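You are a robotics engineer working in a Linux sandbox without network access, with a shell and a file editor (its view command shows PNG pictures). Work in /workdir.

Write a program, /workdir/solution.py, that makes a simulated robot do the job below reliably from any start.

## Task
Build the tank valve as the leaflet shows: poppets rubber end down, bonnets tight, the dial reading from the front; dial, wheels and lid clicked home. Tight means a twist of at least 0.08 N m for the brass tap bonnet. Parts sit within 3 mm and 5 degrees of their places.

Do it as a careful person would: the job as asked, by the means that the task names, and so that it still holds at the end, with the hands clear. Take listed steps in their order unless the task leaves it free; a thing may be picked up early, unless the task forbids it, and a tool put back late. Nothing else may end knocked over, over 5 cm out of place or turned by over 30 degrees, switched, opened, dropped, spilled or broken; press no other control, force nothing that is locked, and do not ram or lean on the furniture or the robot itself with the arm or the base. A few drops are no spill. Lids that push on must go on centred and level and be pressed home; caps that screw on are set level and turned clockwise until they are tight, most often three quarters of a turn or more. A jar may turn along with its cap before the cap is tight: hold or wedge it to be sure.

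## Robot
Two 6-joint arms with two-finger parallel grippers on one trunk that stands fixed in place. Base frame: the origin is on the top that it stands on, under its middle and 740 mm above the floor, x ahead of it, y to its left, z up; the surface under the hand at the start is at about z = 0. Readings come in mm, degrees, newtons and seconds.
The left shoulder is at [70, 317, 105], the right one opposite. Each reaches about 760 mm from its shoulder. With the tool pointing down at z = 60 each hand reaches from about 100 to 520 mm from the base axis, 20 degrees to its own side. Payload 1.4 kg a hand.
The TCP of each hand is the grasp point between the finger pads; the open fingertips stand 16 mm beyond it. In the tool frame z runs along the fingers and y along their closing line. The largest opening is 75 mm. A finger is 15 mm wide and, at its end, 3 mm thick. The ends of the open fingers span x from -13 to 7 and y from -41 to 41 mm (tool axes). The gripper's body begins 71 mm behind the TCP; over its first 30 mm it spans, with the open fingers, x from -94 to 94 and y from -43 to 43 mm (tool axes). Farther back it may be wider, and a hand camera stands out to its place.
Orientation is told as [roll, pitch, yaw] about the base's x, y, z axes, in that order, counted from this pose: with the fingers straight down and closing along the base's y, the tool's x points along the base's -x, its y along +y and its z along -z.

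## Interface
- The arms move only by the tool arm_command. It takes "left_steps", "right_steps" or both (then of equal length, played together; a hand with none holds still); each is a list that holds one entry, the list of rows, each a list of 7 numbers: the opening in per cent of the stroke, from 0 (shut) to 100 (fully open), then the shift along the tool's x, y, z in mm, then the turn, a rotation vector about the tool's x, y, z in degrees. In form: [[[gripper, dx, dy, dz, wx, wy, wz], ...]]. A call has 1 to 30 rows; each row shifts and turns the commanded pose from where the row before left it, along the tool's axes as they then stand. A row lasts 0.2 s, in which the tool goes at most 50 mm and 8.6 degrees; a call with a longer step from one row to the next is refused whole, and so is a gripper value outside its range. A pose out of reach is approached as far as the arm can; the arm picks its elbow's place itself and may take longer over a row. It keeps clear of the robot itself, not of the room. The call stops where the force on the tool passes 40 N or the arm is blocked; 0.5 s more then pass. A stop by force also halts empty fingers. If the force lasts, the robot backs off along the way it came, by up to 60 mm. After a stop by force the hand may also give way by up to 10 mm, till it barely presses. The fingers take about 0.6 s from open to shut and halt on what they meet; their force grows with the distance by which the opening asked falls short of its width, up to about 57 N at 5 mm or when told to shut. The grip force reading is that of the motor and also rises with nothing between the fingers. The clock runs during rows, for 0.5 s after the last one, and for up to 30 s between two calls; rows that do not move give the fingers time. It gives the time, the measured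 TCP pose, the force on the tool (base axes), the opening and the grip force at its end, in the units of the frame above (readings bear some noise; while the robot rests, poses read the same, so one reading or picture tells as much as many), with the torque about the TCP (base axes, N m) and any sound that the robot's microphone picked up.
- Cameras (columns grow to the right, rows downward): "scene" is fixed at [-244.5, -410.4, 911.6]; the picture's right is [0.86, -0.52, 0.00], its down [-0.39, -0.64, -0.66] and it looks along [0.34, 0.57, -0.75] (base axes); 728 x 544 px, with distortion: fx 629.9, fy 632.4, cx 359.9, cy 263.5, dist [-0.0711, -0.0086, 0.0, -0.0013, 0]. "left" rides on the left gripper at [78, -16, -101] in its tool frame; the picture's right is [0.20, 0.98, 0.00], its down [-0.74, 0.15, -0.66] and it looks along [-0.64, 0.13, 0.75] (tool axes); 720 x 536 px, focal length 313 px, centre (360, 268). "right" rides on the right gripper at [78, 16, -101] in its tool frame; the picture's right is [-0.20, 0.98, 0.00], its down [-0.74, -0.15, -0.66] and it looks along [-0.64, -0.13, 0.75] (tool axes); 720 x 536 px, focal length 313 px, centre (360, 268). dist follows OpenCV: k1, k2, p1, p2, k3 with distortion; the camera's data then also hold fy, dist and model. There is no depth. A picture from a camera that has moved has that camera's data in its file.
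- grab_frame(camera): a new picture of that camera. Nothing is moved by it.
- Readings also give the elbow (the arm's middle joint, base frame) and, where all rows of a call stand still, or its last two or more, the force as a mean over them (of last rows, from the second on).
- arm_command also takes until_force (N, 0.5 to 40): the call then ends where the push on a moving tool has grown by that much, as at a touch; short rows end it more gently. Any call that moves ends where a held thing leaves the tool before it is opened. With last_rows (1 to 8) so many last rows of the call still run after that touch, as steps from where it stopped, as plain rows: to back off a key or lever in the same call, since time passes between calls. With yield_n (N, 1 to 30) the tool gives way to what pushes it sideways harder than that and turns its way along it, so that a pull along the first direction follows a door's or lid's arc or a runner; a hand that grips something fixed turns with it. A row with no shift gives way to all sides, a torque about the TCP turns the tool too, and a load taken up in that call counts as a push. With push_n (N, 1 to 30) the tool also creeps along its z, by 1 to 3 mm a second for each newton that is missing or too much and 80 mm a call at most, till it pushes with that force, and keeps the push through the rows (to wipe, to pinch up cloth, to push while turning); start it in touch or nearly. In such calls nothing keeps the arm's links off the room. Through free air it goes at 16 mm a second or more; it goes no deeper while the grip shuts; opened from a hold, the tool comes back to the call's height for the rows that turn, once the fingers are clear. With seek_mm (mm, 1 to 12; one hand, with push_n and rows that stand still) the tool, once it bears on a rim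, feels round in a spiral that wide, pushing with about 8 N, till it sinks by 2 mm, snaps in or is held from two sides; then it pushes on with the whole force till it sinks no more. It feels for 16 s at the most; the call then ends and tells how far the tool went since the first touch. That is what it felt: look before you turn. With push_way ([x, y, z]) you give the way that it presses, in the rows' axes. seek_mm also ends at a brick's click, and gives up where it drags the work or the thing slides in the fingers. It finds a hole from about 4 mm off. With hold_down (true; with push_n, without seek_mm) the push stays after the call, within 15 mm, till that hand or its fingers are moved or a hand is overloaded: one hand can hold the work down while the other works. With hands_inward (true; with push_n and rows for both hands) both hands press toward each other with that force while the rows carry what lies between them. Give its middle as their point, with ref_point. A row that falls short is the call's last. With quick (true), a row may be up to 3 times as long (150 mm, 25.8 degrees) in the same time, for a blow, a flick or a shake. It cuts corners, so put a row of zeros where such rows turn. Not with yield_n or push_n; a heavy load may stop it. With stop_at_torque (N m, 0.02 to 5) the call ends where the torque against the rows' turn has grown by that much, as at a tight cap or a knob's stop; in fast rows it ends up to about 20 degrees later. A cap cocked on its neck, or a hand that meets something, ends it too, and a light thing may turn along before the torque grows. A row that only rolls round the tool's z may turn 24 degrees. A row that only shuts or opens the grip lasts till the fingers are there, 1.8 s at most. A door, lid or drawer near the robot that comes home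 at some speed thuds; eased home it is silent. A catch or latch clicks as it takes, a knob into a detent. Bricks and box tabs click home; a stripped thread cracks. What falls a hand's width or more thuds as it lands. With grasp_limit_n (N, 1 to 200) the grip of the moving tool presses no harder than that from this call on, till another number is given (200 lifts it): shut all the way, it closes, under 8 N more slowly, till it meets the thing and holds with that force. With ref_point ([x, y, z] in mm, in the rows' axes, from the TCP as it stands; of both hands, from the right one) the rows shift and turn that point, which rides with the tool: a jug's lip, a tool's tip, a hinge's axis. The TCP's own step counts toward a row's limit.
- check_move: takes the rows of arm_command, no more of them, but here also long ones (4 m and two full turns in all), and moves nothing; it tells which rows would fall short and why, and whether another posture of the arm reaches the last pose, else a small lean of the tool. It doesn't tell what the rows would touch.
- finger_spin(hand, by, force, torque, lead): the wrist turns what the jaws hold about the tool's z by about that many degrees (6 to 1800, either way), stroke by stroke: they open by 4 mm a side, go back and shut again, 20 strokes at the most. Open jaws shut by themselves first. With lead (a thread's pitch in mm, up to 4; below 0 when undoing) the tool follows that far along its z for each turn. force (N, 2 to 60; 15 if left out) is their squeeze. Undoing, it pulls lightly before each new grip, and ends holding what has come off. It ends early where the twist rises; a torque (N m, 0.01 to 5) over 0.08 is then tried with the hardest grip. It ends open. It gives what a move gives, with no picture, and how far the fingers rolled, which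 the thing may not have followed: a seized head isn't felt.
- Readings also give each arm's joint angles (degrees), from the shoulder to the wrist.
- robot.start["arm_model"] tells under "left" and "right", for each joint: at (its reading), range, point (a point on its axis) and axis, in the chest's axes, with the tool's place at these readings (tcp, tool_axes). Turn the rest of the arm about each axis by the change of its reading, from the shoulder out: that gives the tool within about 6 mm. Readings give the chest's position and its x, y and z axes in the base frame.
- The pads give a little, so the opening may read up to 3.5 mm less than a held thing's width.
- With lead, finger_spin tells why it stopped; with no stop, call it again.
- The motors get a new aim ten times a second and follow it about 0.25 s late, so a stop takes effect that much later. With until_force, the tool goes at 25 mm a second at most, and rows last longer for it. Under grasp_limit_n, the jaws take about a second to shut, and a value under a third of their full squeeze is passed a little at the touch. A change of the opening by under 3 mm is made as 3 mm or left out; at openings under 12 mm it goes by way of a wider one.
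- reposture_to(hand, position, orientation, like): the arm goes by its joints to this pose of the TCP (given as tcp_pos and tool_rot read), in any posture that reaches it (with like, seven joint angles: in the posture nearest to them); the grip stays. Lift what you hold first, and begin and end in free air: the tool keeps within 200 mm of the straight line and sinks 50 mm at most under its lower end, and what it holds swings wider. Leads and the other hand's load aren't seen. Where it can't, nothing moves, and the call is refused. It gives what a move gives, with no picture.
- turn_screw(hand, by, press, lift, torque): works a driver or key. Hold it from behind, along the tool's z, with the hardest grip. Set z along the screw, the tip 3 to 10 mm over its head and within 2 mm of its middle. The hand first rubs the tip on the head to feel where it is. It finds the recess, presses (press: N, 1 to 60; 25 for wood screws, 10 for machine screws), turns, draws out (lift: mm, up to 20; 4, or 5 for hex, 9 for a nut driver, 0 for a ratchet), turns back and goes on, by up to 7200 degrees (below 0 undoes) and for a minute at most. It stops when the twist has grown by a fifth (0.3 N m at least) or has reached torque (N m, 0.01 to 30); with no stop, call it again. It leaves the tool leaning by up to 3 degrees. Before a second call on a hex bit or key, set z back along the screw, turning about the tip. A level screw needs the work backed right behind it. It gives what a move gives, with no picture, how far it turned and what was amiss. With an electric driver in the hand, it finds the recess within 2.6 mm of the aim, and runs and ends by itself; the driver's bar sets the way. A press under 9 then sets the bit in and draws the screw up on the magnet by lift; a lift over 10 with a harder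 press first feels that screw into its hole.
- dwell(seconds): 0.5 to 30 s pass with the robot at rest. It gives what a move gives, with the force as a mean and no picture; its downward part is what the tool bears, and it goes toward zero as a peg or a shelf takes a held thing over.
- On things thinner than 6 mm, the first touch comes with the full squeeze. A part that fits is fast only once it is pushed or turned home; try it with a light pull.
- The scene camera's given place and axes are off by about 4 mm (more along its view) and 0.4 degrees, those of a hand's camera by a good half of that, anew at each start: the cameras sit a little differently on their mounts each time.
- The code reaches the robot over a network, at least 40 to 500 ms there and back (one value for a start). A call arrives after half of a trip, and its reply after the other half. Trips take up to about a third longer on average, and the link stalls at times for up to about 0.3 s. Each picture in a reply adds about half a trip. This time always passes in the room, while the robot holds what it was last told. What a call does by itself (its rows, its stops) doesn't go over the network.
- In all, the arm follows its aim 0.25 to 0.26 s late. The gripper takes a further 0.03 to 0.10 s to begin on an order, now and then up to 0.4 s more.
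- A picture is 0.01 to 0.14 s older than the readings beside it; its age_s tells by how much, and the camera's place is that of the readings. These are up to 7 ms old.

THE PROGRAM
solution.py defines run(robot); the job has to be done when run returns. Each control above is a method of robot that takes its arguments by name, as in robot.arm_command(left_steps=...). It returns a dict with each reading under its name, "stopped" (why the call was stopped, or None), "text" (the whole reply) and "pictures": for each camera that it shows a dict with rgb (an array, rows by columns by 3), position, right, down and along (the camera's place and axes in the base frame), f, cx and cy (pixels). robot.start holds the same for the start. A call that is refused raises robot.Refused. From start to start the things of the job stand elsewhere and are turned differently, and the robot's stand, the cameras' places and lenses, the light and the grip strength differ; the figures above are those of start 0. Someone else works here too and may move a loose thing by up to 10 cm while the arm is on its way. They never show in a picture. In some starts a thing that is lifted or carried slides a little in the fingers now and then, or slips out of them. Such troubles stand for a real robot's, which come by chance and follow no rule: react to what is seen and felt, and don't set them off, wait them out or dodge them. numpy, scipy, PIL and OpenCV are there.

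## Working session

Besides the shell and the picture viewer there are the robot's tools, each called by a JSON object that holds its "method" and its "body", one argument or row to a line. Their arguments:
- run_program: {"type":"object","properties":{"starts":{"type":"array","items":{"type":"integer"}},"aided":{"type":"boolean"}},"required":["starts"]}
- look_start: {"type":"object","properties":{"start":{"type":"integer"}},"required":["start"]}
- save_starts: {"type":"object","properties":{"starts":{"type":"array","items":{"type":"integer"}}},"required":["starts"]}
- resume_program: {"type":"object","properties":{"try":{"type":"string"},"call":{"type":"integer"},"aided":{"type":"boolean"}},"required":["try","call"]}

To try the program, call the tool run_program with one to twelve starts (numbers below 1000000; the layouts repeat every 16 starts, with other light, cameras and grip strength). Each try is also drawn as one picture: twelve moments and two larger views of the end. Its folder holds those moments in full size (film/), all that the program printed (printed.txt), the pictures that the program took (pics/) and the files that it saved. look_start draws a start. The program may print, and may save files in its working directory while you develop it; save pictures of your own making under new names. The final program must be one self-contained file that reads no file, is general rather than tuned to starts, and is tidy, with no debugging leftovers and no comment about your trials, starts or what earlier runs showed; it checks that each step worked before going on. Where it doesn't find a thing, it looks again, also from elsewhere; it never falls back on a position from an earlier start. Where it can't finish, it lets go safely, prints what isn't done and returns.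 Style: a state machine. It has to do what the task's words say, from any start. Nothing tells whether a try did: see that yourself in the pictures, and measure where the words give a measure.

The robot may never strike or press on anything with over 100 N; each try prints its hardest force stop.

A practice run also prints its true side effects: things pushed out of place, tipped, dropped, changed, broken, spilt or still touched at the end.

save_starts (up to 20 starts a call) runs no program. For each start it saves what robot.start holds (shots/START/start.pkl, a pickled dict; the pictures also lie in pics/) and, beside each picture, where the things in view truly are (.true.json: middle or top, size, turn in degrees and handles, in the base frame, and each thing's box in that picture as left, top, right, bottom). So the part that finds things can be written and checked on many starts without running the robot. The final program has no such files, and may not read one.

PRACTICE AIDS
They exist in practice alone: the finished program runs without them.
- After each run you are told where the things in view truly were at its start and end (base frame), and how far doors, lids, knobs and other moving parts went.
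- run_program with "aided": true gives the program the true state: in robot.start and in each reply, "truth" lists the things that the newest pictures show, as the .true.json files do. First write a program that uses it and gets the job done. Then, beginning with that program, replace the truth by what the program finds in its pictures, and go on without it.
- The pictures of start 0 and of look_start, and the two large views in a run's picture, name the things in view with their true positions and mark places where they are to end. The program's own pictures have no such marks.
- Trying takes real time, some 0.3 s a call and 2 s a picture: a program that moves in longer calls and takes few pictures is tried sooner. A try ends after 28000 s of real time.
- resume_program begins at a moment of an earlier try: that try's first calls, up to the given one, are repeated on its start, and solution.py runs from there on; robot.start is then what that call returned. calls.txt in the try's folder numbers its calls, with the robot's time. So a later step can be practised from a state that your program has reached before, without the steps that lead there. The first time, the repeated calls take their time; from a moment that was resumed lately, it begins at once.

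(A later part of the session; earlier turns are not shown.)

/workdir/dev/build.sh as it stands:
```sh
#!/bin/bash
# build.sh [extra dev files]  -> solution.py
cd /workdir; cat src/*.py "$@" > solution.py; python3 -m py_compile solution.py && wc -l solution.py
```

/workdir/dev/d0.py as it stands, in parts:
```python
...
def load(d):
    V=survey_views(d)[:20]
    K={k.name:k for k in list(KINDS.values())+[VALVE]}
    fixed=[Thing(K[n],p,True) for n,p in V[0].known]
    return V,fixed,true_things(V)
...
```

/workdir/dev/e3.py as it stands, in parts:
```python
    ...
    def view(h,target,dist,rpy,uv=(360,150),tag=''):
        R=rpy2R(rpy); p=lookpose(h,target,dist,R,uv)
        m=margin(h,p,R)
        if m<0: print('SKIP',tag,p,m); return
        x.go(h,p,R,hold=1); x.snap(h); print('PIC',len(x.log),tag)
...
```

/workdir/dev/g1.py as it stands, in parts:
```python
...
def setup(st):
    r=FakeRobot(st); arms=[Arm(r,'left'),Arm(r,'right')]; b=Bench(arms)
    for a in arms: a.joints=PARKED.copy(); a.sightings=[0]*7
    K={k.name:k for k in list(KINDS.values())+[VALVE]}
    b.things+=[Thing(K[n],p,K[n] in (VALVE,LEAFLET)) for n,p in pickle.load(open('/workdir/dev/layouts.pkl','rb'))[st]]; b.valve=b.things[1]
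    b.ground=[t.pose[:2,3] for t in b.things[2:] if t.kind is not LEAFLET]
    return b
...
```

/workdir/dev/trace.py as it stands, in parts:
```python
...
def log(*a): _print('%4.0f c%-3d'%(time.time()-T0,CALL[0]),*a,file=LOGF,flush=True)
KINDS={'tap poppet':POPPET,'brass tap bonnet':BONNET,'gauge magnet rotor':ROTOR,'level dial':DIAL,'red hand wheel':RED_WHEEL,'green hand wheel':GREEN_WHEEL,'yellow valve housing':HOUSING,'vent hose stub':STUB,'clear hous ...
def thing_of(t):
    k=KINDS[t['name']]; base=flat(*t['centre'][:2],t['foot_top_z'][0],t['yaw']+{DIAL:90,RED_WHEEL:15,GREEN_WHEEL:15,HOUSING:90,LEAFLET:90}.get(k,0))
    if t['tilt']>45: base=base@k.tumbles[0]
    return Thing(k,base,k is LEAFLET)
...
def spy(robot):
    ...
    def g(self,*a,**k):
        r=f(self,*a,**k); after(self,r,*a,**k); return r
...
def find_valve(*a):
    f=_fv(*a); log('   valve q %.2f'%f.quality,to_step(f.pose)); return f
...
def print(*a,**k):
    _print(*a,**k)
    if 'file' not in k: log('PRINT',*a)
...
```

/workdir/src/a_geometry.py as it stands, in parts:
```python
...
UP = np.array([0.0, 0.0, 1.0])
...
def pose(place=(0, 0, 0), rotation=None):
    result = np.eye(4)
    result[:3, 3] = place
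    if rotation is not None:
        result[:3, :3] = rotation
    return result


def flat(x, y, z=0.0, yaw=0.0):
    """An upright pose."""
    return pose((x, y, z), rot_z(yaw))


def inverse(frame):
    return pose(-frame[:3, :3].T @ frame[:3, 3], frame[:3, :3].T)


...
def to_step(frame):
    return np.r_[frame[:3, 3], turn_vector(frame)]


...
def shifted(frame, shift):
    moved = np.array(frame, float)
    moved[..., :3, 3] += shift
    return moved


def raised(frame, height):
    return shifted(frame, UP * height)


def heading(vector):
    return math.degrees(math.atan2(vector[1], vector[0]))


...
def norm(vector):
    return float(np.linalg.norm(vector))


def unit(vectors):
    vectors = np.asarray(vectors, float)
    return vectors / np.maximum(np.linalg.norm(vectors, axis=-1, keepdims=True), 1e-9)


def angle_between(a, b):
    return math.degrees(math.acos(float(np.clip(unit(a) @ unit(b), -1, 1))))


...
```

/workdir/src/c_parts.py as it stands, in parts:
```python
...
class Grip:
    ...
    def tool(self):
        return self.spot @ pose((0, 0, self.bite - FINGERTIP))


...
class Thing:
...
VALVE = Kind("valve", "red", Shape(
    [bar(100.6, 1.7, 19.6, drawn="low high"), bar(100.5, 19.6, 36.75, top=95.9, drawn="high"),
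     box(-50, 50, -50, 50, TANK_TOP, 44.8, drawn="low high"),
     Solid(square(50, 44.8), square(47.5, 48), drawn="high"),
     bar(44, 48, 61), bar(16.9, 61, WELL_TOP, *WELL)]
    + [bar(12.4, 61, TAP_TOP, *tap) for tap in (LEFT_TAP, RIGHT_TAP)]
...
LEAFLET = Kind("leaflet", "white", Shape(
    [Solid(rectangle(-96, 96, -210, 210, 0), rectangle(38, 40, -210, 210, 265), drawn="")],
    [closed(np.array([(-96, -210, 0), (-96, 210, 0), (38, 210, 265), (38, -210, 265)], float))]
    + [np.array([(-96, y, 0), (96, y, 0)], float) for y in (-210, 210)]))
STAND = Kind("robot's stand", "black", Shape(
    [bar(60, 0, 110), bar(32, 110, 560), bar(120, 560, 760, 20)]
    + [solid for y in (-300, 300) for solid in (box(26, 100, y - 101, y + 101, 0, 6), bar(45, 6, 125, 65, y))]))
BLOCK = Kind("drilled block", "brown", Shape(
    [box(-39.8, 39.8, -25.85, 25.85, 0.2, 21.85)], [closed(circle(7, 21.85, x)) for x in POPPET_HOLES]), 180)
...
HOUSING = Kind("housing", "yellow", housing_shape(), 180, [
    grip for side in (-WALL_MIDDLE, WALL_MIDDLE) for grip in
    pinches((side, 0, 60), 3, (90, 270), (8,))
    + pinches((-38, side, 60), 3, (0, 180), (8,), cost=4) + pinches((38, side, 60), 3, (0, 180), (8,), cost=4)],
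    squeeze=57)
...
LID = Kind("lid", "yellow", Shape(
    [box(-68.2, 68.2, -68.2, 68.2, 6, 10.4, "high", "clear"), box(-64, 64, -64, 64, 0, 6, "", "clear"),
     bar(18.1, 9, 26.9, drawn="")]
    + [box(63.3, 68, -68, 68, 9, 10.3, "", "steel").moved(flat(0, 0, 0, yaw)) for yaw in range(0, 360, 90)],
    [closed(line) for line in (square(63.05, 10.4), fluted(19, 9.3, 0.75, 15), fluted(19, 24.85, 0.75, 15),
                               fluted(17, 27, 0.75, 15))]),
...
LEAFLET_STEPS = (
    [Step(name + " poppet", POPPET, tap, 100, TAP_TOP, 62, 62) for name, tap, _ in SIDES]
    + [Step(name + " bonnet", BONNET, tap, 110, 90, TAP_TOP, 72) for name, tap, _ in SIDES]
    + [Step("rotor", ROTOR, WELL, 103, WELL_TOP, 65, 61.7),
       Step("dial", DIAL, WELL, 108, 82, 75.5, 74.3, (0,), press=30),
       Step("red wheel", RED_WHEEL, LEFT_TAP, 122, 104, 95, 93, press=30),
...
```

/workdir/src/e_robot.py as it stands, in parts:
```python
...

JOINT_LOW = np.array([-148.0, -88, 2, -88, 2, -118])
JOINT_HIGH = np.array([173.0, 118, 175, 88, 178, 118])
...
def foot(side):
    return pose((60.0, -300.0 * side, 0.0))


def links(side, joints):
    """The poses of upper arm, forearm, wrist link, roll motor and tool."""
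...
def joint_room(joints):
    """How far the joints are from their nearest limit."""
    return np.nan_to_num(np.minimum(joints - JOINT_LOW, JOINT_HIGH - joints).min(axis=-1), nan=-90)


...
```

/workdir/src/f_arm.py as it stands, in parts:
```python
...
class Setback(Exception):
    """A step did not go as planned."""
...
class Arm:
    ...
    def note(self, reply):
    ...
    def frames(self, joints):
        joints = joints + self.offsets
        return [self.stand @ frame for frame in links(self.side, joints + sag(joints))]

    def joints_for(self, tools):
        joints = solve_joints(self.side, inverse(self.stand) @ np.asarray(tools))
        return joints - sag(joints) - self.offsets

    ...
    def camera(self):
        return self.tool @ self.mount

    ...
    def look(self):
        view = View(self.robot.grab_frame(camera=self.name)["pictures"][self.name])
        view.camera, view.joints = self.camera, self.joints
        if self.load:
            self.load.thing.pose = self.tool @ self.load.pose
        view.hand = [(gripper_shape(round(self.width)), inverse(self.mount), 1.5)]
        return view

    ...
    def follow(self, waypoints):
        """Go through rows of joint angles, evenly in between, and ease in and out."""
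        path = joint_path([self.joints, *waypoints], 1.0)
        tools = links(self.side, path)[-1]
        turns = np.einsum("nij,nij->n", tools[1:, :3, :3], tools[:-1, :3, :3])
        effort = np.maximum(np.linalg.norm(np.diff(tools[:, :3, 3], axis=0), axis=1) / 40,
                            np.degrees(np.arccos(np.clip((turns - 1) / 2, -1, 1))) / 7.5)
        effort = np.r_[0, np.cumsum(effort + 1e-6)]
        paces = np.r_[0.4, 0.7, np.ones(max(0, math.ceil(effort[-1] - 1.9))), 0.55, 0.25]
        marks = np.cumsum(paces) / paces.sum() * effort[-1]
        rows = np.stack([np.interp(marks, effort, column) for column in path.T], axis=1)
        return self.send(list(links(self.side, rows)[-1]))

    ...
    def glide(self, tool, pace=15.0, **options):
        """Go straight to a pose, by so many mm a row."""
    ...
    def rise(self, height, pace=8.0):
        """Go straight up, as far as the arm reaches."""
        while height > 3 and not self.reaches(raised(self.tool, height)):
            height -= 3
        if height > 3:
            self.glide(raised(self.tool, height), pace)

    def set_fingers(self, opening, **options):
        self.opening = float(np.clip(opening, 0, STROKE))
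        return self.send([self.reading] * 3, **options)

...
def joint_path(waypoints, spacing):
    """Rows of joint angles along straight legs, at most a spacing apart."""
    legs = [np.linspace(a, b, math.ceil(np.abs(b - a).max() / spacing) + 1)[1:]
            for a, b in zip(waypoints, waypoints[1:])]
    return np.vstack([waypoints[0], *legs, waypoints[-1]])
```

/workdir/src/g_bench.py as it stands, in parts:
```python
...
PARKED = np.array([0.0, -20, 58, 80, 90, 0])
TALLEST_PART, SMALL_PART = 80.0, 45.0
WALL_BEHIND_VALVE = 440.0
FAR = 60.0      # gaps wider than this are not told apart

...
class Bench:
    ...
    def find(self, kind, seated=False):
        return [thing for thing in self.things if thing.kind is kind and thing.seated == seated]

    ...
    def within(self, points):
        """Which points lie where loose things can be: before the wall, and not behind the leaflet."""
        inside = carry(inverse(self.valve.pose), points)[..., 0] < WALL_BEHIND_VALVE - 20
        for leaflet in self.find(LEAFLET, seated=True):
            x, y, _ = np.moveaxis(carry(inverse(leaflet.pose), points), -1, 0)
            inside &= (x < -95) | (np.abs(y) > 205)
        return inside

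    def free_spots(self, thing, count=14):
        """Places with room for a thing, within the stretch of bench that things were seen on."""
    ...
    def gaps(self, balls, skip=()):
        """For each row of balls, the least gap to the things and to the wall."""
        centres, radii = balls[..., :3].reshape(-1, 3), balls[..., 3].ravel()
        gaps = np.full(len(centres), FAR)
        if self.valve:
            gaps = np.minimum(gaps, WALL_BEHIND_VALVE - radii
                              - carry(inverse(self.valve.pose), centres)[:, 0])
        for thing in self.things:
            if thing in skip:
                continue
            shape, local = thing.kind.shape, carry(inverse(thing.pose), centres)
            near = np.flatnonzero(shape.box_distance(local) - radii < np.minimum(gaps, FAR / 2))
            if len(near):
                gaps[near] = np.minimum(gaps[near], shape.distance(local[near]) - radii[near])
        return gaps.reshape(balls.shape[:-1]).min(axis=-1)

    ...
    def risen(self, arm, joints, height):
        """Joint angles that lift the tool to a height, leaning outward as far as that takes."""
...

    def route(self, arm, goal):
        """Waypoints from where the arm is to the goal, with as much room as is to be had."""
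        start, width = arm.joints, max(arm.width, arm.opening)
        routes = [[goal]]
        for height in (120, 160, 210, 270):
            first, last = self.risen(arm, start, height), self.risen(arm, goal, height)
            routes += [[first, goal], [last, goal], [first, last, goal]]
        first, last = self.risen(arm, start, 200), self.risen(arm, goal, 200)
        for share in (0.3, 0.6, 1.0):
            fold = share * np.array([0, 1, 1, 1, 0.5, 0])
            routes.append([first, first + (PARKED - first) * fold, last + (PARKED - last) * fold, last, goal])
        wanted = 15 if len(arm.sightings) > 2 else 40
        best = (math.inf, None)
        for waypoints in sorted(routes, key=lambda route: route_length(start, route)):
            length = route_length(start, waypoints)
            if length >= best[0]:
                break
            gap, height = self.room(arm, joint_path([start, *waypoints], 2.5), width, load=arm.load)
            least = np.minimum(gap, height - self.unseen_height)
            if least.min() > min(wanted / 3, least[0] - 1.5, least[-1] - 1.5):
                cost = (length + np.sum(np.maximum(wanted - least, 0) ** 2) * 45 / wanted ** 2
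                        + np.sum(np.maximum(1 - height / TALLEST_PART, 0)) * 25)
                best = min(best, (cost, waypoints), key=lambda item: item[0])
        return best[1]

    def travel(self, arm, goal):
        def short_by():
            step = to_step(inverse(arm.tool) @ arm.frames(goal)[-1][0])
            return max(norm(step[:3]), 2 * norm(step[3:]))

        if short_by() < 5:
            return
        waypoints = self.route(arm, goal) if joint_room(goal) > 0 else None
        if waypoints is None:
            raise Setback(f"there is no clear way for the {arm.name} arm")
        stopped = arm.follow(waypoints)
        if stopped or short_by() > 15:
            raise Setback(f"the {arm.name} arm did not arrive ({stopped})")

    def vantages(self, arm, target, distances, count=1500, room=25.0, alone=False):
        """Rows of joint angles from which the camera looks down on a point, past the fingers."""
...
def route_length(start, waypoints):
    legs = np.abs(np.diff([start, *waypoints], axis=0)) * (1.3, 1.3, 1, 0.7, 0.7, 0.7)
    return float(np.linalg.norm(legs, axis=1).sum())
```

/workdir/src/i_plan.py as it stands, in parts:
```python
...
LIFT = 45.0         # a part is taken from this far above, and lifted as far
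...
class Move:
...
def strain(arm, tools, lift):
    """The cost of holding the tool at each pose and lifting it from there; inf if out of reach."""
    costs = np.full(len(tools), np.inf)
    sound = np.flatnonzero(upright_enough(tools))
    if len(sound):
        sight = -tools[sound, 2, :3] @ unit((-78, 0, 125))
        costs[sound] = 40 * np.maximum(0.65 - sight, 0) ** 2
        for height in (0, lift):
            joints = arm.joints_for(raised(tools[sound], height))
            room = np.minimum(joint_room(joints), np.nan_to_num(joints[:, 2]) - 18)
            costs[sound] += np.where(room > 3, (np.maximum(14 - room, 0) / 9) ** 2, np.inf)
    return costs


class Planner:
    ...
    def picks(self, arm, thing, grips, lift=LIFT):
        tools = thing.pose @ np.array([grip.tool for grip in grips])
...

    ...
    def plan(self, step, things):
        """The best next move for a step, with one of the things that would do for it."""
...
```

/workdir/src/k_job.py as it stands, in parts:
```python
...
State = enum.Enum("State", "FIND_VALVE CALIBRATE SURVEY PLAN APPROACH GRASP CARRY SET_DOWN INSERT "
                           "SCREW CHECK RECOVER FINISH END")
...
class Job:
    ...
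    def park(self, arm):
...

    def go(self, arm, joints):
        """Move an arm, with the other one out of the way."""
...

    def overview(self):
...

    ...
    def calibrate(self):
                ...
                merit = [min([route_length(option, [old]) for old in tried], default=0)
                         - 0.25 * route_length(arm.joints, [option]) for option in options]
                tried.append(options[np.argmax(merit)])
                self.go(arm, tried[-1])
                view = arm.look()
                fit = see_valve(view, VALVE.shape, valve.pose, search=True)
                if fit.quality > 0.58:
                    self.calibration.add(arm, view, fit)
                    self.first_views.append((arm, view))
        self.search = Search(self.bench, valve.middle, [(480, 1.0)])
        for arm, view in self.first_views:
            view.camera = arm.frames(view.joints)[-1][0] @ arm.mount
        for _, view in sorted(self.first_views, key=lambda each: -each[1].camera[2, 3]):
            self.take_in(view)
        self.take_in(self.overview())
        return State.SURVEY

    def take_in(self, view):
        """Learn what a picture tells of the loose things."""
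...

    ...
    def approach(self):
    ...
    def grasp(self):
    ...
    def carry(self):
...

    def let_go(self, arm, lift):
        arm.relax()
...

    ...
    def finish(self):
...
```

```bash
cd /workdir && cp -r src bak/src_015 && python3 - <<'E'
def sub(f,a,b,n=1):
    s=open(f).read(); assert s.count(a)>=1,(f,a); open(f,'w').write(s.replace(a,b) if n==0 else s.replace(a,b,n))
sub('src/e_robot.py','JOINT_LOW = np.array([-148.0, -88, 2, -88, 2, -118])','JOINT_LOW = np.array([-148.0, -88, 17, -88, 2, -118])')
sub('src/i_plan.py','''            joints = arm.joints_for(raised(tools[sound], height))
            room = np.minimum(joint_room(joints), np.nan_to_num(joints[:, 2]) - 18)
''','''            room = joint_room(arm.joints_for(raised(tools[sound], height)))
''')
sub('src/g_bench.py','''WALL_BEHIND_VALVE = 440.0
''','''BENCH_LOW, BENCH_HIGH = (-380.0, -770.0), (440.0, 680.0)    # from the valve; walls are behind and to the right
''')
sub('src/g_bench.py','''        """Which points lie where loose things can be: before the wall, and not behind the leaflet."""
        inside = carry(inverse(self.valve.pose), points)[..., 0] < WALL_BEHIND_VALVE - 20
''','''        """Which points lie where loose things can be: on the bench, and not behind the leaflet."""
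        places = carry(inverse(self.valve.pose), points)[..., :2]
        inside = ((places - 10 > BENCH_LOW) & (places + 10 < BENCH_HIGH)).all(axis=-1)
''')
sub('src/g_bench.py','''        """For each row of balls, the least gap to the things and to the wall."""''','''        """For each row of balls, the least gap to the things and to the walls."""''')
sub('src/g_bench.py','''            gaps = np.minimum(gaps, WALL_BEHIND_VALVE - radii
                              - carry(inverse(self.valve.pose), centres)[:, 0])
''','''            x, y, _ = carry(inverse(self.valve.pose), centres).T
            gaps = np.minimum(gaps, np.minimum(BENCH_HIGH[0] - x, y - BENCH_LOW[1]) - radii)
''')
s=open('src/g_bench.py').read()
old=s[s.index("    def route(self, arm, goal):"):s.index("    def travel(self, arm, goal):")]
new='''    def usual_routes(self, arm, goal):
        """Lists of waypoints to a goal: straight, by way of greater heights, and with the arm folded."""
        routes = [[goal]]
        for height in (120, 160, 210, 270):
            first, last = self.risen(arm, arm.joints, height), self.risen(arm, goal, height)
            routes += [[first, goal], [last, goal], [first, last, goal]]
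        for share in (0.3, 0.6, 1.0):
            fold = share * np.array([0, 1, 1, 1, 0.5, 0])
            routes.append([first, first + (PARKED - first) * fold, last + (PARKED - last) * fold, last, goal])
        return routes

    def detour(self, start, goal, free):
        """Waypoints round what is in the way, from random trees that grow from both ends till they meet."""
        trees = [[[start]], [[goal]]]
        for count in range(300):
            target = self.dice.uniform(JOINT_LOW + 8, JOINT_HIGH - 8)
            for tree in trees[::1 if count % 2 else -1]:
                chain = tree[np.abs([chain[-1] - target for chain in tree]).sum(axis=1).argmin()]
                path = joint_path([chain[-1], target], 2.5)
                clear = np.r_[free(path), False].argmin()
                target = target if clear == len(path) else path[int(0.8 * clear)]
                tree.append(chain + [target])
            if clear == len(path):
                points, route = trees[0][-1] + trees[1][-1][::-1], [start]
                while route[-1] is not goal:
                    route.append(next((point for point in points[:0:-1]
                                       if free(joint_path([route[-1], point], 2.5)).all()), goal))
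                return route[1:]
        return [goal]

    def route(self, arm, goal):
        """Waypoints from where the arm is to the goal, with as much room as is to be had."""
        def room(path):
            gap, height = self.room(arm, path, max(arm.width, arm.opening), load=arm.load)
            return np.minimum(gap, height - self.unseen_height), height

        def cost(route):
            gap, height = room(joint_path([arm.joints, *route], 2.5))
            lowness = np.maximum(1 - height / TALLEST_PART, 0) * 25
            costs = np.maximum(1 - gap / wanted, 0) ** 2 * 45 + (height / 12 if arm.load else lowness)
            return route_length(arm.joints, route) + costs.sum() if gap.min() > least else math.inf

        wanted = 15 if len(arm.sightings) > 2 else 40
        least = min(wanted / 3, room(np.array([arm.joints, goal]))[0].min() - 1.5)
        best = min(self.usual_routes(arm, goal), key=cost)
        if cost(best) == math.inf:
            best = min((self.detour(arm.joints, goal, lambda path: room(path)[0] > least + margin)
                        for margin in (0.2, 0.2, 1.0)), key=cost)
        return best if cost(best) < math.inf else None

'''
open('src/g_bench.py','w').write(s.replace(old,new))
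sub('src/f_arm.py','''        effort = np.r_[0, np.cumsum(effort + 1e-6)]
''','''        effort = np.r_[0, np.cumsum(effort + 1e-6)] * (1.6 if self.load else 1.0)
''')
sub('src/k_job.py','''                    self.first_views.append((arm, view))
''','''                    self.first_views.append((arm, view))
                view.maps.clear()
''')
sub('src/k_job.py','''        for _, view in sorted(self.first_views, key=lambda each: -each[1].camera[2, 3]):
            self.take_in(view)
''','''        self.first_views.sort(key=lambda each: each[1].camera[2, 3])
        while self.first_views:
            self.take_in(self.first_views.pop()[1])
''')
E
cat > dev/r1.py <<'E'
from g1 import *
b=setup(3); K={k.name:k for k in list(KINDS.values())+[VALVE,STAND]}
b.things=[Thing(K[n],p,s) for n,p,s in pickle.load(open('/workdir/runs/015_start99/fits.pkl','rb'))['things']]
P=Planner(b); step=LEAFLET_STEPS[7]; m=P.plan(step,b.find(step.kind)); print(m.arm.name,m.cost)
arm=m.arm; arm.width=arm.opening=55; goal=arm.joints_for(raised(m.thing.pose@m.grip.tool,LIFT))[0]; print(goal)
for k in range(4):
    t=time.time(); r=b.route(arm,goal); print(np.array(r),time.time()-t); g,h=b.room(arm,joint_path([arm.joints,*r],2.5),55); print(len(g),g.min(),np.sort(g)[:12],h.min())
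E
OMP_NUM_THREADS=1 python3 dev/r1.py
```

```text
left 22.04554673520868
[150.26   0.05 134.67  77.13 111.56 -30.71]
[[  1.47 -33.93  72.18  52.65  28.49  72.31]
 [121.91 -45.63 148.73 -20.    21.45  83.19]
 [129.07 -18.13  95.67  63.97  87.29 -31.44]
 [150.26   0.05 134.67  77.13 111.56 -30.71]] 11.794488430023193
142 11.656938257436634 [11.66 11.82 12.61 12.92 13.47 13.74 14.64 14.65 14.67 15.41 15.5  15.62] 53.92341445145207
[[147.38 -73.42  35.82  40.88  79.57 -77.41]
 [150.26   0.05 134.67  77.13 111.56 -30.71]] 2.940258502960205
101 22.172018700418093 [22.17 22.17 27.93 41.81 45.23 45.32 46.85 49.1  51.4  56.74 57.82 59.5 ] 53.92341445145207
[[ 85.96 -57.35 131.44 -25.5   48.78 -34.99]
 [130.72 -61.91 113.97   3.34  35.54 -25.57]
 [125.47  -4.36 121.68  75.72 107.05 -24.53]
 [150.26   0.05 134.67  77.13 111.56 -30.71]] 5.629364252090454
102 9.94495544062853 [ 9.94 11.14 11.31 12.01 13.09 13.42 13.68 14.37 14.46 14.6  14.87 15.2 ] 53.92341445145207
[[120.7  -60.44  94.01 -58.93  55.79 -18.25]
 [154.48 -28.92  96.31  25.34 115.57 -58.82]
 [150.26   0.05 134.67  77.13 111.56 -30.71]] 7.983234167098999
113 14.619325697454201 [14.62 16.11 18.19 18.63 19.4  19.45 19.95 20.08 20.52 20.76 21.37 21.46] 50.5679102444579
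```

```bash
cd /workdir && cat > dev/ed.py <<'E'
def sub(f,a,b,n=1):
    f='/workdir/src/'+f if '/' not in f else f
    s=open(f).read(); assert s.count(a)>=1,(f,a); open(f,'w').write(s.replace(a,b) if n==0 else s.replace(a,b,n))
def between(f,a,b,new):
    f='/workdir/src/'+f if '/' not in f else f
    s=open(f).read(); i=s.index(a); j=s.index(b,i+1) if b else len(s); open(f,'w').write(s[:i]+new+s[j:])
E
cd dev && python3 - <<'E'
from ed import *
sub('g_bench.py','''            target = self.dice.uniform(JOINT_LOW + 8, JOINT_HIGH - 8)
''','''            target = np.clip(self.dice.uniform(lowest - count / 4, highest + count / 4), JOINT_LOW + 8, JOINT_HIGH - 8)
''')
sub('g_bench.py','''        trees = [[[start]], [[goal]]]
''','''        trees = [[[start]], [[goal]]]
        lowest, highest = np.min([start, goal, PARKED], axis=0) - 15, np.max([start, goal, PARKED], axis=0) + 15
''')
E
cd ..; OMP_NUM_THREADS=1 python3 dev/r1.py
```

```text
left 22.04554673520868
[150.26   0.05 134.67  77.13 111.56 -30.71]
[[124.68 -32.84 119.94  71.22 129.66   4.44]
 [150.26   0.05 134.67  77.13 111.56 -30.71]] 2.029869556427002
67 14.65088111430076 [14.65 14.75 15.22 15.46 16.49 16.71 18.43 18.48 20.52 21.19 21.38 22.17] 53.92341445145207
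[[150.75 -28.37  70.04  80.   114.32 -44.  ]
 [150.26   0.05 134.67  77.13 111.56 -30.71]] 1.9243969917297363
89 12.00701642687659 [12.01 12.39 12.78 13.18 13.59 14.02 14.18 14.45 14.89 15.34 15.8  16.27] 53.92341445145207
[[131.25 -37.93  74.35  72.78 127.37  -4.27]
 [150.26   0.05 134.67  77.13 111.56 -30.71]] 2.4396440982818604
80 22.172018700418093 [22.17 22.17 24.19 24.4  24.62 24.84 25.04 25.06 25.07 25.29 25.52 25.75] 53.92341445145207
[[134.57 -36.19  83.17  74.01  74.67 -23.65]
 [150.26   0.05 134.67  77.13 111.56 -30.71]] 3.088205099105835
77 22.172018700418093 [22.17 22.17 30.3  30.46 31.68 31.69 32.01 32.55 32.72 32.92 33.12 33.15] 53.92341445145207
```

```bash
cd /workdir && cat > dev/drop_exp.py <<'E'

# ---- dev only: how parts land ----
def run(robot):
    spy(robot); job=Job(robot); b=job.bench
    rng=np.random.default_rng(int(robot.start['pictures']['scene']['rgb'].sum())%100000)
    try:
        job.take_in=lambda v:None
        job.find_valve(); job.calibrate(); job.overview()
        for t in TRUTH.values():
            if KINDS[t['name']] is not LEAFLET: th=thing_of(t); th.doubt=2; b.things.append(th); b.ground.append(th.pose[:2,3])
        job.spotter.review=lambda *a,**k:[]
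        todo=[t for t in b.things if not t.seated and t.kind is not BLOCK]
        todo=[todo[i] for i in rng.permutation(len(todo))]; todo.sort(key=lambda t:t.kind in(HOUSING,LID))
        for th in todo:
            arm=None
            try:
                for k in range(3):
                    opts=[(c,a,g) for a in job.arms for c,g in zip(job.planner.picks(a,th,th.kind.grips),th.kind.grips)]
                    c,arm,g=min(opts,key=lambda o:o[0])
                    if c==np.inf: raise Setback('no pick')
                    job.move=Move(arm,th,g,None,False,c); st=job.approach()
                    if st is not State.PLAN: break
                if st is not State.GRASP: raise Setback('not confirmed')
                job.grasp()
                over=rng.random()<0.35 and th.kind not in(HOUSING,LID)
                h=100 if over else rng.choice([55,110]); pace=rng.choice([15,30])
                spots=b.free_spots(th)
                for k in range(60):
                    xy=b.valve.pose[:2,3]+rng.uniform(-70,70,2) if over else spots[rng.integers(len(spots))]
                    a=rng.uniform(0,6.28); d=np.array([np.cos(a),np.sin(a),0])
                    low=carry(th.pose,th.kind.shape.corners)[:,2].min(); rel=pose(th.middle*(1,1,0)+UP*low)
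                    G=flat(*xy,h,heading(np.r_[xy,0]-foot(arm.side)[:3,3])-heading(th.middle-foot(arm.side)[:3,3]))@inverse(rel)@arm.tool
                    T=[shifted(G,d*pace*i) for i in range(-3,3)]; J=arm.joints_for(T)
                    if joint_room(J).min()>4 and b.room(arm,J,60,load=arm.load,alone=True)[0].min()>6: break
                else: arm.glide(raised(arm.tool,-44)); job.let_go(arm,45); raise Setback('no drop place')
                try:
                    job.go(arm,J[0]); R=list(links(arm.side,J[1:])[-1])
                    rows=[[0 if i<2 else 100*min(75,g.width+10)/75]+to_step(inverse(p)@q).round(3).tolist() for i,(p,q) in enumerate(zip([arm.reading]+R,R))]
                    arm.note(robot.arm_command(**{arm.name+'_steps':[rows]})); real=False
                except Setback as e:
                    if not arm.slipped: raise
                    real=True
                arm.load=None; at=arm.tool[:3,3]; b.things.remove(th); arm.opening=15
                name=[n for n,k in KINDS.items() if k is th.kind][0]
                def truth_now():
                    L=[t for t in LAST_TRUTH if t['name']==name and not any(o.kind is th.kind and norm(o.middle-t['centre'])<12 for o in b.things)]
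                    return L[0] if L else None
                job.park(arm); job.overview(); t=truth_now(); aim=np.array(t['centre'],float) if t else at*(1,1,0); tried=[]
                for k in range(3):
                    o=[(a,j) for a in job.arms for j in b.vantages(a,aim+np.r_[rng.uniform(-40,40,2),0]*(k==0),(190,330) if k else (260,380),600,alone=True)[:15]]
                    if not o: break
                    eye=lambda a,j:unit((a.frames(j)[-1][0]@a.mount)[:3,3]-aim)
                    a,j=max(o,key=lambda e:min([norm(eye(*e)-u) for u in tried],default=0)*600-route_length(e[0].joints,[e[1]])-300*(e[0] is not arm)); tried.append(eye(a,j))
                    a.opening=15; job.go(a,j); v=a.look(); t=truth_now() or t
                    if t: aim=np.array(t['centre'],float)
                    FITS.append(dict(call=v.call,h=v.h,tag='drop',kind=None,pose=None,camera=v.camera,q=0,width=v.width,mount=v.mount,truth=t,what=th.kind.name,at=at,id=id(th),things=[(x.kind.name,x.pose,x.seated) for x in b.things]))
                log('DROP',th.kind.name,'REAL' if real else 'over' if over else 'h%d'%h,'pace',pace,'tilt0 %.0f'%angle_between(th.pose[:3,2],UP),*(['moved %.0f'%norm((aim-at)[:2]),'from valve %.0f'%norm((aim-b.valve.middle)[:2]),'z',aim[2],'tilt',t['tilt']] if t else ['LOST']))
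                if t: th.pose=pose(aim-th.kind.shape.middle,None); b.things.append(th)
            except (Setback,robot.Refused) as e:
                log('SKIP',th.kind.name,e)
                if arm and arm.load: arm.load=None; arm.set_fingers(60)
                if arm: arm.rise(40)
        job.finish()
    except Exception: log(traceback.format_exc()); print('CRASH',traceback.format_exc()[-600:])
    finally: pickle.dump(dict(fits=FITS),open('fits.pkl','wb'))
E
dev/build.sh dev/trace.py dev/drop_exp.py
```

```text
2265 solution.py
```

{"method": "run_program", "body": {
  "starts": [114,115,117,119,120,121,123,125],
  "aided": true
}}

```text
start 114: the program ran to its end; ended at 492 s after 224 calls; force stops 0; side effects: mv lid is still touched; picture: runs/016_start114/film.png
truly, at the start (base frame, mm): tap poppet middle [125.0, 6.0, 24.0], turned -77.0 degrees; tap poppet middle [171.0, -82.0, 14.0], turned -155.0 degrees; gauge magnet rotor middle [362.0, 300.0, 10.0], turned 77.0 degrees; yellow valve housing middle [378.0, -347.0, 38.0], turned 87.0 degrees; vent hose stub middle [236.0, -237.0, 19.0], turned 119.0 degrees; vent hose stub middle [350.0, -483.0, 19.0], turned 30.0 degrees; brass tap bonnet middle [319.0, 83.0, 16.0], turned -98.0 degrees; red hand wheel middle [455.0, 4.0, 8.0], turned 51.0 degrees; brass tap bonnet middle [154.0, 176.0, 16.0], turned -51.0 degrees; green hand wheel middle [278.0, 326.0, 8.0], turned 77.0 degrees; clear housing lid middle [455.0, 144.0, 14.0], turned 33.0 degrees; tank valve leaflet middle [578.0, -278.0, 133.0], turned -89.0 degrees; small drilled block middle [129.0, -14.0, 11.0], turned -77.0 degrees
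truly, at the end (base frame, mm): tap poppet middle [301.0, 111.0, 6.0], turned 24.0 degrees; tap poppet middle [171.0, -81.0, 14.0], turned -155.0 degrees; gauge magnet rotor middle [337.0, 266.0, 10.0], turned 99.0 degrees; yellow valve housing middle [378.0, -347.0, 38.0], turned 87.0 degrees; vent hose stub middle [236.0, -237.0, 19.0], turned 119.0 degrees; vent hose stub middle [166.0, -180.0, 19.0], turned 107.0 degrees; brass tap bonnet middle [373.0, 266.0, 16.0], turned -67.0 degrees; red hand wheel middle [440.0, -23.0, 8.0], turned 22.0 degrees; brass tap bonnet middle [155.0, 175.0, 16.0], turned -50.0 degrees; green hand wheel middle [223.0, 177.0, 8.0], turned 30.0 degrees; level dial middle [237.0, 52.0, 8.0], turned 127.0 degrees; clear housing lid middle [455.0, 144.0, 56.0], turned 33.0 degrees; small drilled block middle [129.0, -14.0, 11.0], turned -77.0 degrees; tank valve leaflet middle [578.0, -278.0, 133.0], turned -89.0 degrees
CRASH Traceback (most recent call last):
  File "solution.py", line 2229, in run
    xy=b.valve.pose[:2,3]+rng.uniform(-70,70,2) if over else spots[rng.integers(len(spots))]
                                                                   ~~~~~~~~~~~~^^^^^^^^^^^^
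  File "numpy/random/_generator.pyx", line 677, in numpy.random._generator.Generator.integers
  File "numpy/random/_bounded_integers.pyx", line 1334, in numpy.random._bounded_integers._rand_int64
ValueError: high <= 0

start 115: the program ran to its end; ended at 501 s after 201 calls; force stops 0; side effects: mv lid is still touched; picture: runs/016_start115/film.png
truly, at the start (base frame, mm): tap poppet middle [174.0, 80.0, 24.0], turned -76.0 degrees; tap poppet middle [192.0, -69.0, 14.0], turned 35.0 degrees; yellow valve housing middle [425.0, -323.0, 38.0], turned -149.0 degrees; vent hose stub middle [406.0, -459.0, 19.0], turned 43.0 degrees; vent hose stub middle [125.0, -496.0, 19.0], turned -94.0 degrees; brass tap bonnet middle [328.0, 185.0, 16.0], turned -104.0 degrees; red hand wheel middle [129.0, -86.0, 8.0], turned -86.0 degrees; brass tap bonnet middle [173.0, 272.0, 11.0], turned 11.0 degrees; green hand wheel middle [50.0, 98.0, 8.0], turned 27.0 degrees; level dial middle [321.0, 236.0, 8.0], turned -94.0 degrees; clear housing lid middle [446.0, 119.0, 14.0], turned 174.0 degrees; tank valve leaflet middle [653.0, -135.0, 133.0], turned -91.0 degrees; small drilled block middle [179.0, 60.0, 11.0], turned -76.0 degrees
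truly, at the end (base frame, mm): tap poppet middle [156.0, 130.0, 6.0], turned -140.0 degrees; tap poppet middle [313.0, -415.0, 6.0], turned 32.0 degrees; yellow valve housing middle [425.0, -323.0, 38.0], turned -149.0 degrees; vent hose stub middle [366.0, -231.0, 17.0], turned -118.0 degrees; vent hose stub middle [242.0, -437.0, 16.0], turned 114.0 degrees; brass tap bonnet middle [327.0, 185.0, 16.0], turned -104.0 degrees; red hand wheel middle [230.0, 163.0, 8.0], turned 104.0 degrees; brass tap bonnet middle [328.0, 70.0, 11.0], turned -107.0 degrees; level dial middle [320.0, 236.0, 8.0], turned -94.0 degrees; clear housing lid middle [446.0, 120.0, 55.0], turned 174.0 degrees; small drilled block middle [179.0, 60.0, 11.0], turned -76.0 degrees; tank valve leaflet middle [653.0, -135.0, 133.0], turned -91.0 degrees
CRASH Traceback (most recent call last):
  File "solution.py", line 2229, in run
    xy=b.valve.pose[:2,3]+rng.uniform(-70,70,2) if over else spots[rng.integers(len(spots))]
                                                                   ~~~~~~~~~~~~^^^^^^^^^^^^
  File "numpy/random/_generator.pyx", line 677, in numpy.random._generator.Generator.integers
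  File "numpy/random/_bounded_integers.pyx", line 1334, in numpy.random._bounded_integers._rand_int64
ValueError: high <= 0

start 117: the program ran to its end; ended at 494 s after 222 calls; force stops 0; side effects: mv lid is still touched; picture: runs/016_start117/film.png
truly, at the start (base frame, mm): tap poppet middle [276.0, -59.0, 24.0], turned -54.0 degrees; tap poppet middle [357.0, -152.0, 14.0], turned -14.0 degrees; gauge magnet rotor middle [356.0, 123.0, 10.0], turned -149.0 degrees; yellow valve housing middle [150.0, -520.0, 38.0], turned -148.0 degrees; vent hose stub middle [402.0, -553.0, 19.0], turned -39.0 degrees; vent hose stub middle [499.0, -360.0, 19.0], turned 6.0 degrees; brass tap bonnet middle [166.0, 28.0, 11.0], turned 174.0 degrees; red hand wheel middle [262.0, -166.0, 8.0], turned 27.0 degrees; brass tap bonnet middle [262.0, 18.0, 16.0], turned -57.0 degrees; green hand wheel middle [467.0, 64.0, 8.0], turned 99.0 degrees; level dial middle [255.0, 75.0, 8.0], turned 20.0 degrees; clear housing lid middle [457.0, -83.0, 14.0], turned 179.0 degrees; tank valve leaflet middle [660.0, -353.0, 133.0], turned -89.0 degrees; small drilled block middle [287.0, -75.0, 11.0], turned -54.0 degrees
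truly, at the end (base frame, mm): tap poppet middle [218.0, 84.0, 6.0], turned -31.0 degrees; tap poppet middle [260.0, -492.0, 6.0], turned 3.0 degrees; gauge magnet rotor middle [215.0, 4.0, 10.0], turned 7.0 degrees; yellow valve housing middle [150.0, -520.0, 38.0], turned -148.0 degrees; vent hose stub middle [255.0, -421.0, 16.0], turned 88.0 degrees; vent hose stub middle [308.0, -290.0, 93.0], turned 19.0 degrees; brass tap bonnet middle [104.0, 106.0, 11.0], turned 178.0 degrees; red hand wheel middle [405.0, -535.0, 8.0], turned -39.0 degrees; brass tap bonnet middle [259.0, 18.0, 16.0], turned -64.0 degrees; green hand wheel middle [373.0, 40.0, 8.0], turned 98.0 degrees; level dial middle [380.0, -255.0, 50.0], turned -27.0 degrees; clear housing lid middle [458.0, -83.0, 60.0], turned 179.0 degrees; small drilled block middle [287.0, -75.0, 11.0], turned -54.0 degrees; tank valve leaflet middle [660.0, -353.0, 133.0], turned -89.0 degrees
CRASH Traceback (most recent call last):
  File "solution.py", line 2229, in run
    xy=b.valve.pose[:2,3]+rng.uniform(-70,70,2) if over else spots[rng.integers(len(spots))]
                                                                   ~~~~~~~~~~~~^^^^^^^^^^^^
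  File "numpy/random/_generator.pyx", line 677, in numpy.random._generator.Generator.integers
  File "numpy/random/_bounded_integers.pyx", line 1334, in numpy.random._bounded_integers._rand_int64
ValueError: high <= 0

start 119: the program ran to its end; ended at 441 s after 210 calls; force stops 0; side effects: mv lid is still touched; picture: runs/016_start119/film.png
truly, at the start (base frame, mm): tap poppet middle [380.0, 125.0, 24.0], turned -99.0 degrees; tap poppet middle [173.0, -78.0, 14.0], turned 62.0 degrees; gauge magnet rotor middle [457.0, -43.0, 10.0], turned 147.0 degrees; yellow valve housing middle [313.0, -405.0, 38.0], turned -169.0 degrees; vent hose stub middle [400.0, -236.0, 19.0], turned 120.0 degrees; vent hose stub middle [146.0, -191.0, 19.0], turned -93.0 degrees; brass tap bonnet middle [137.0, 181.0, 16.0], turned -86.0 degrees; red hand wheel middle [260.0, 147.0, 8.0], turned 117.0 degrees; brass tap bonnet middle [232.0, 254.0, 11.0], turned 93.0 degrees; green hand wheel middle [449.0, 63.0, 8.0], turned 80.0 degrees; level dial middle [347.0, 326.0, 8.0], turned 34.0 degrees; clear housing lid middle [572.0, 192.0, 14.0], turned 107.0 degrees; small drilled block middle [377.0, 105.0, 11.0], turned -99.0 degrees; tank valve leaflet middle [655.0, -268.0, 133.0], turned -96.0 degrees
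truly, at the end (base frame, mm): tap poppet middle [380.0, 125.0, 24.0], turned -99.0 degrees; tap poppet middle [535.0, -53.0, 6.0], turned 146.0 degrees; gauge magnet rotor middle [383.0, -112.0, 50.0], turned 144.0 degrees; yellow valve housing middle [313.0, -405.0, 38.0], turned -169.0 degrees; vent hose stub middle [164.0, 43.0, 19.0], turned -170.0 degrees; vent hose stub middle [132.0, -192.0, 17.0], turned -64.0 degrees; brass tap bonnet middle [138.0, 183.0, 16.0], turned -86.0 degrees; red hand wheel middle [302.0, 236.0, 8.0], turned 140.0 degrees; brass tap bonnet middle [188.0, 106.0, 11.0], turned 51.0 degrees; green hand wheel middle [416.0, 261.0, 8.0], turned 102.0 degrees; level dial middle [347.0, 325.0, 8.0], turned 35.0 degrees; clear housing lid middle [572.0, 192.0, 57.0], turned 107.0 degrees; small drilled block middle [377.0, 105.0, 11.0], turned -99.0 degrees
CRASH Traceback (most recent call last):
  File "solution.py", line 2229, in run
    xy=b.valve.pose[:2,3]+rng.uniform(-70,70,2) if over else spots[rng.integers(len(spots))]
                                                                   ~~~~~~~~~~~~^^^^^^^^^^^^
  File "numpy/random/_generator.pyx", line 677, in numpy.random._generator.Generator.integers
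  File "numpy/random/_bounded_integers.pyx", line 1334, in numpy.random._bounded_integers._rand_int64
ValueError: high <= 0

start 120: the program ran to its end; ended at 436 s after 210 calls; force stops 0; side effects: mv lid is still touched; picture: runs/016_start120/film.png
truly, at the start (base frame, mm): tap poppet middle [304.0, 209.0, 24.0], turned -58.0 degrees; tap poppet middle [239.0, 108.0, 14.0], turned -70.0 degrees; gauge magnet rotor middle [447.0, 79.0, 10.0], turned -122.0 degrees; yellow valve housing middle [422.0, -243.0, 38.0], turned 71.0 degrees; vent hose stub middle [294.0, -362.0, 19.0], turned -177.0 degrees; vent hose stub middle [158.0, -210.0, 19.0], turned -14.0 degrees; brass tap bonnet middle [180.0, 203.0, 16.0], turned -97.0 degrees; red hand wheel middle [160.0, 91.0, 8.0], turned 33.0 degrees; brass tap bonnet middle [172.0, 406.0, 11.0], turned -15.0 degrees; green hand wheel middle [463.0, 196.0, 8.0], turned 21.0 degrees; level dial middle [382.0, 410.0, 8.0], turned 67.0 degrees; clear housing lid middle [519.0, 334.0, 14.0], turned 18.0 degrees; small drilled block middle [315.0, 192.0, 11.0], turned -58.0 degrees; tank valve leaflet middle [662.0, -111.0, 133.0], turned -92.0 degrees
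truly, at the end (base frame, mm): tap poppet middle [331.0, 353.0, 6.0], turned -5.0 degrees; tap poppet middle [458.0, 95.0, 6.0], turned 4.0 degrees; gauge magnet rotor middle [460.0, -18.0, 10.0], turned -119.0 degrees; yellow valve housing middle [422.0, -243.0, 38.0], turned 71.0 degrees; vent hose stub middle [234.0, -277.0, 19.0], turned -152.0 degrees; vent hose stub middle [284.0, -325.0, 19.0], turned -63.0 degrees; brass tap bonnet middle [142.0, -59.0, 11.0], turned 67.0 degrees; red hand wheel middle [65.0, 7.0, 8.0], turned -30.0 degrees; brass tap bonnet middle [171.0, 405.0, 11.0], turned -15.0 degrees; green hand wheel middle [415.0, 294.0, 8.0], turned 30.0 degrees; level dial middle [150.0, 57.0, 8.0], turned 0.0 degrees; clear housing lid middle [519.0, 335.0, 56.0], turned 18.0 degrees; small drilled block middle [315.0, 192.0, 11.0], turned -58.0 degrees
CRASH Traceback (most recent call last):
  File "solution.py", line 2229, in run
    xy=b.valve.pose[:2,3]+rng.uniform(-70,70,2) if over else spots[rng.integers(len(spots))]
                                                                   ~~~~~~~~~~~~^^^^^^^^^^^^
  File "numpy/random/_generator.pyx", line 677, in numpy.random._generator.Generator.integers
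  File "numpy/random/_bounded_integers.pyx", line 1334, in numpy.random._bounded_integers._rand_int64
ValueError: high <= 0

start 121: the program ran to its end; ended at 540 s after 223 calls; force stops 0; side effects: none; picture: runs/016_start121/film.png
truly, at the start (base frame, mm): tap poppet middle [371.0, 178.0, 24.0], turned -65.0 degrees; tap poppet middle [171.0, 82.0, 14.0], turned 175.0 degrees; gauge magnet rotor middle [318.0, 450.0, 10.0], turned 118.0 degrees; yellow valve housing middle [259.0, -244.0, 38.0], turned -160.0 degrees; vent hose stub middle [386.0, -262.0, 19.0], turned 85.0 degrees; vent hose stub middle [421.0, -388.0, 19.0], turned 95.0 degrees; brass tap bonnet middle [145.0, 234.0, 16.0], turned -63.0 degrees; red hand wheel middle [137.0, 1.0, 8.0], turned -103.0 degrees; brass tap bonnet middle [236.0, 252.0, 11.0], turned 120.0 degrees; green hand wheel middle [462.0, 39.0, 8.0], turned -87.0 degrees; level dial middle [331.0, 318.0, 8.0], turned -119.0 degrees; clear housing lid middle [532.0, 373.0, 14.0], turned 88.0 degrees; small drilled block middle [379.0, 160.0, 11.0], turned -65.0 degrees; tank valve leaflet middle [633.0, -27.0, 133.0], turned -98.0 degrees
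truly, at the end (base frame, mm): tap poppet middle [371.0, 178.0, 24.0], turned -65.0 degrees; tap poppet middle [173.0, 339.0, 6.0], turned -77.0 degrees; gauge magnet rotor middle [358.0, 455.0, 10.0], turned 10.0 degrees; yellow valve housing middle [262.0, -244.0, 38.0], turned -160.0 degrees; vent hose stub middle [124.0, -208.0, 17.0], turned -2.0 degrees; vent hose stub middle [280.0, -143.0, 17.0], turned -112.0 degrees; brass tap bonnet middle [146.0, 178.0, 16.0], turned -44.0 degrees; red hand wheel middle [292.0, -107.0, 13.0], turned -80.0 degrees; brass tap bonnet middle [236.0, 253.0, 11.0], turned 121.0 degrees; green hand wheel middle [232.0, 147.0, 8.0], turned -93.0 degrees; level dial middle [334.0, 332.0, 8.0], turned -116.0 degrees; clear housing lid middle [495.0, 393.0, 14.0], turned 85.0 degrees

start 123: the program ran to its end; ended at 506 s after 243 calls; force stops 0; side effects: mv lid is still touched; picture: runs/016_start123/film.png
truly, at the start (base frame, mm): tap poppet middle [151.0, 169.0, 24.0], turned -78.0 degrees; tap poppet middle [151.0, 38.0, 14.0], turned 49.0 degrees; gauge magnet rotor middle [273.0, 406.0, 10.0], turned -171.0 degrees; yellow valve housing middle [295.0, -298.0, 38.0], turned 22.0 degrees; vent hose stub middle [431.0, -361.0, 19.0], turned 116.0 degrees; vent hose stub middle [84.0, -142.0, 19.0], turned -46.0 degrees; red hand wheel middle [184.0, -82.0, 8.0], turned 45.0 degrees; brass tap bonnet middle [220.0, 304.0, 11.0], turned 159.0 degrees; green hand wheel middle [427.0, 380.0, 8.0], turned -163.0 degrees; level dial middle [336.0, 251.0, 8.0], turned -99.0 degrees; clear housing lid middle [460.0, 208.0, 14.0], turned 76.0 degrees; tank valve leaflet middle [608.0, -154.0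, 133.0], turned -94.0 degrees; small drilled block middle [155.0, 150.0, 11.0], turned -78.0 degrees
truly, at the end (base frame, mm): tap poppet middle [188.0, 85.0, 6.0], turned 33.0 degrees; gauge magnet rotor middle [303.0, 267.0, 10.0], turned 156.0 degrees; yellow valve housing middle [317.0, -312.0, 38.0], turned 14.0 degrees; vent hose stub middle [143.0, -14.0, 19.0], turned -157.0 degrees; vent hose stub middle [333.0, 307.0, 16.0], turned -112.0 degrees; brass tap bonnet middle [143.0, 69.0, 16.0], turned -111.0 degrees; red hand wheel middle [245.0, 367.0, 8.0], turned 140.0 degrees; brass tap bonnet middle [221.0, 305.0, 11.0], turned 160.0 degrees; level dial middle [351.0, 383.0, 8.0], turned -78.0 degrees; clear housing lid middle [460.0, 208.0, 56.0], turned 76.0 degrees; small drilled block middle [155.0, 150.0, 11.0], turned -78.0 degrees; tank valve leaflet middle [608.0, -154.0, 133.0], turned -94.0 degrees
CRASH Traceback (most recent call last):
  File "solution.py", line 2229, in run
    xy=b.valve.pose[:2,3]+rng.uniform(-70,70,2) if over else spots[rng.integers(len(spots))]
                                                                   ~~~~~~~~~~~~^^^^^^^^^^^^
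  File "numpy/random/_generator.pyx", line 677, in numpy.random._generator.Generator.integers
  File "numpy/random/_bounded_integers.pyx", line 1334, in numpy.random._bounded_integers._rand_int64
ValueError: high <= 0

start 125: the program ran to its end; ended at 453 s after 226 calls; force stops 0; side effects: none; picture: runs/016_start125/film.png
truly, at the start (base frame, mm): tap poppet middle [343.0, 198.0, 24.0], turned -76.0 degrees; tap poppet middle [195.0, 52.0, 14.0], turned -32.0 degrees; gauge magnet rotor middle [97.0, 68.0, 10.0], turned -91.0 degrees; yellow valve housing middle [275.0, -241.0, 38.0], turned -123.0 degrees; vent hose stub middle [414.0, -225.0, 19.0], turned -68.0 degrees; vent hose stub middle [465.0, -409.0, 19.0], turned -30.0 degrees; brass tap bonnet middle [180.0, 197.0, 16.0], turned -120.0 degrees; red hand wheel middle [460.0, -96.0, 8.0], turned -166.0 degrees; brass tap bonnet middle [160.0, 357.0, 11.0], turned 24.0 degrees; green hand wheel middle [461.0, 48.0, 8.0], turned -164.0 degrees; clear housing lid middle [481.0, 376.0, 14.0], turned 107.0 degrees; small drilled block middle [348.0, 179.0, 11.0], turned -76.0 degrees; tank valve leaflet middle [617.0, -28.0, 133.0], turned -92.0 degrees
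truly, at the end (base frame, mm): tap poppet middle [306.0, 65.0, 46.0], turned -145.0 degrees; tap poppet middle [242.0, -5.0, 54.0], turned -26.0 degrees; gauge magnet rotor middle [98.0, 67.0, 10.0], turned -91.0 degrees; yellow valve housing middle [260.0, -263.0, 38.0], turned -130.0 degrees; vent hose stub middle [415.0, -225.0, 19.0], turned -68.0 degrees; vent hose stub middle [92.0, -181.0, 17.0], turned -88.0 degrees; brass tap bonnet middle [208.0, 40.0, 16.0], turned -150.0 degrees; red hand wheel middle [435.0, -127.0, 8.0], turned 77.0 degrees; brass tap bonnet middle [183.0, 342.0, 11.0], turned 10.0 degrees; green hand wheel middle [461.0, -18.0, 8.0], turned -156.0 degrees; level dial middle [309.0, 288.0, 8.0], turned 99.0 degrees; clear housing lid middle [481.0, 376.0, 14.0], turned 107.0 degrees; small drilled block middle [348.0, 179.0, 11.0], turned -76.0 degrees
```

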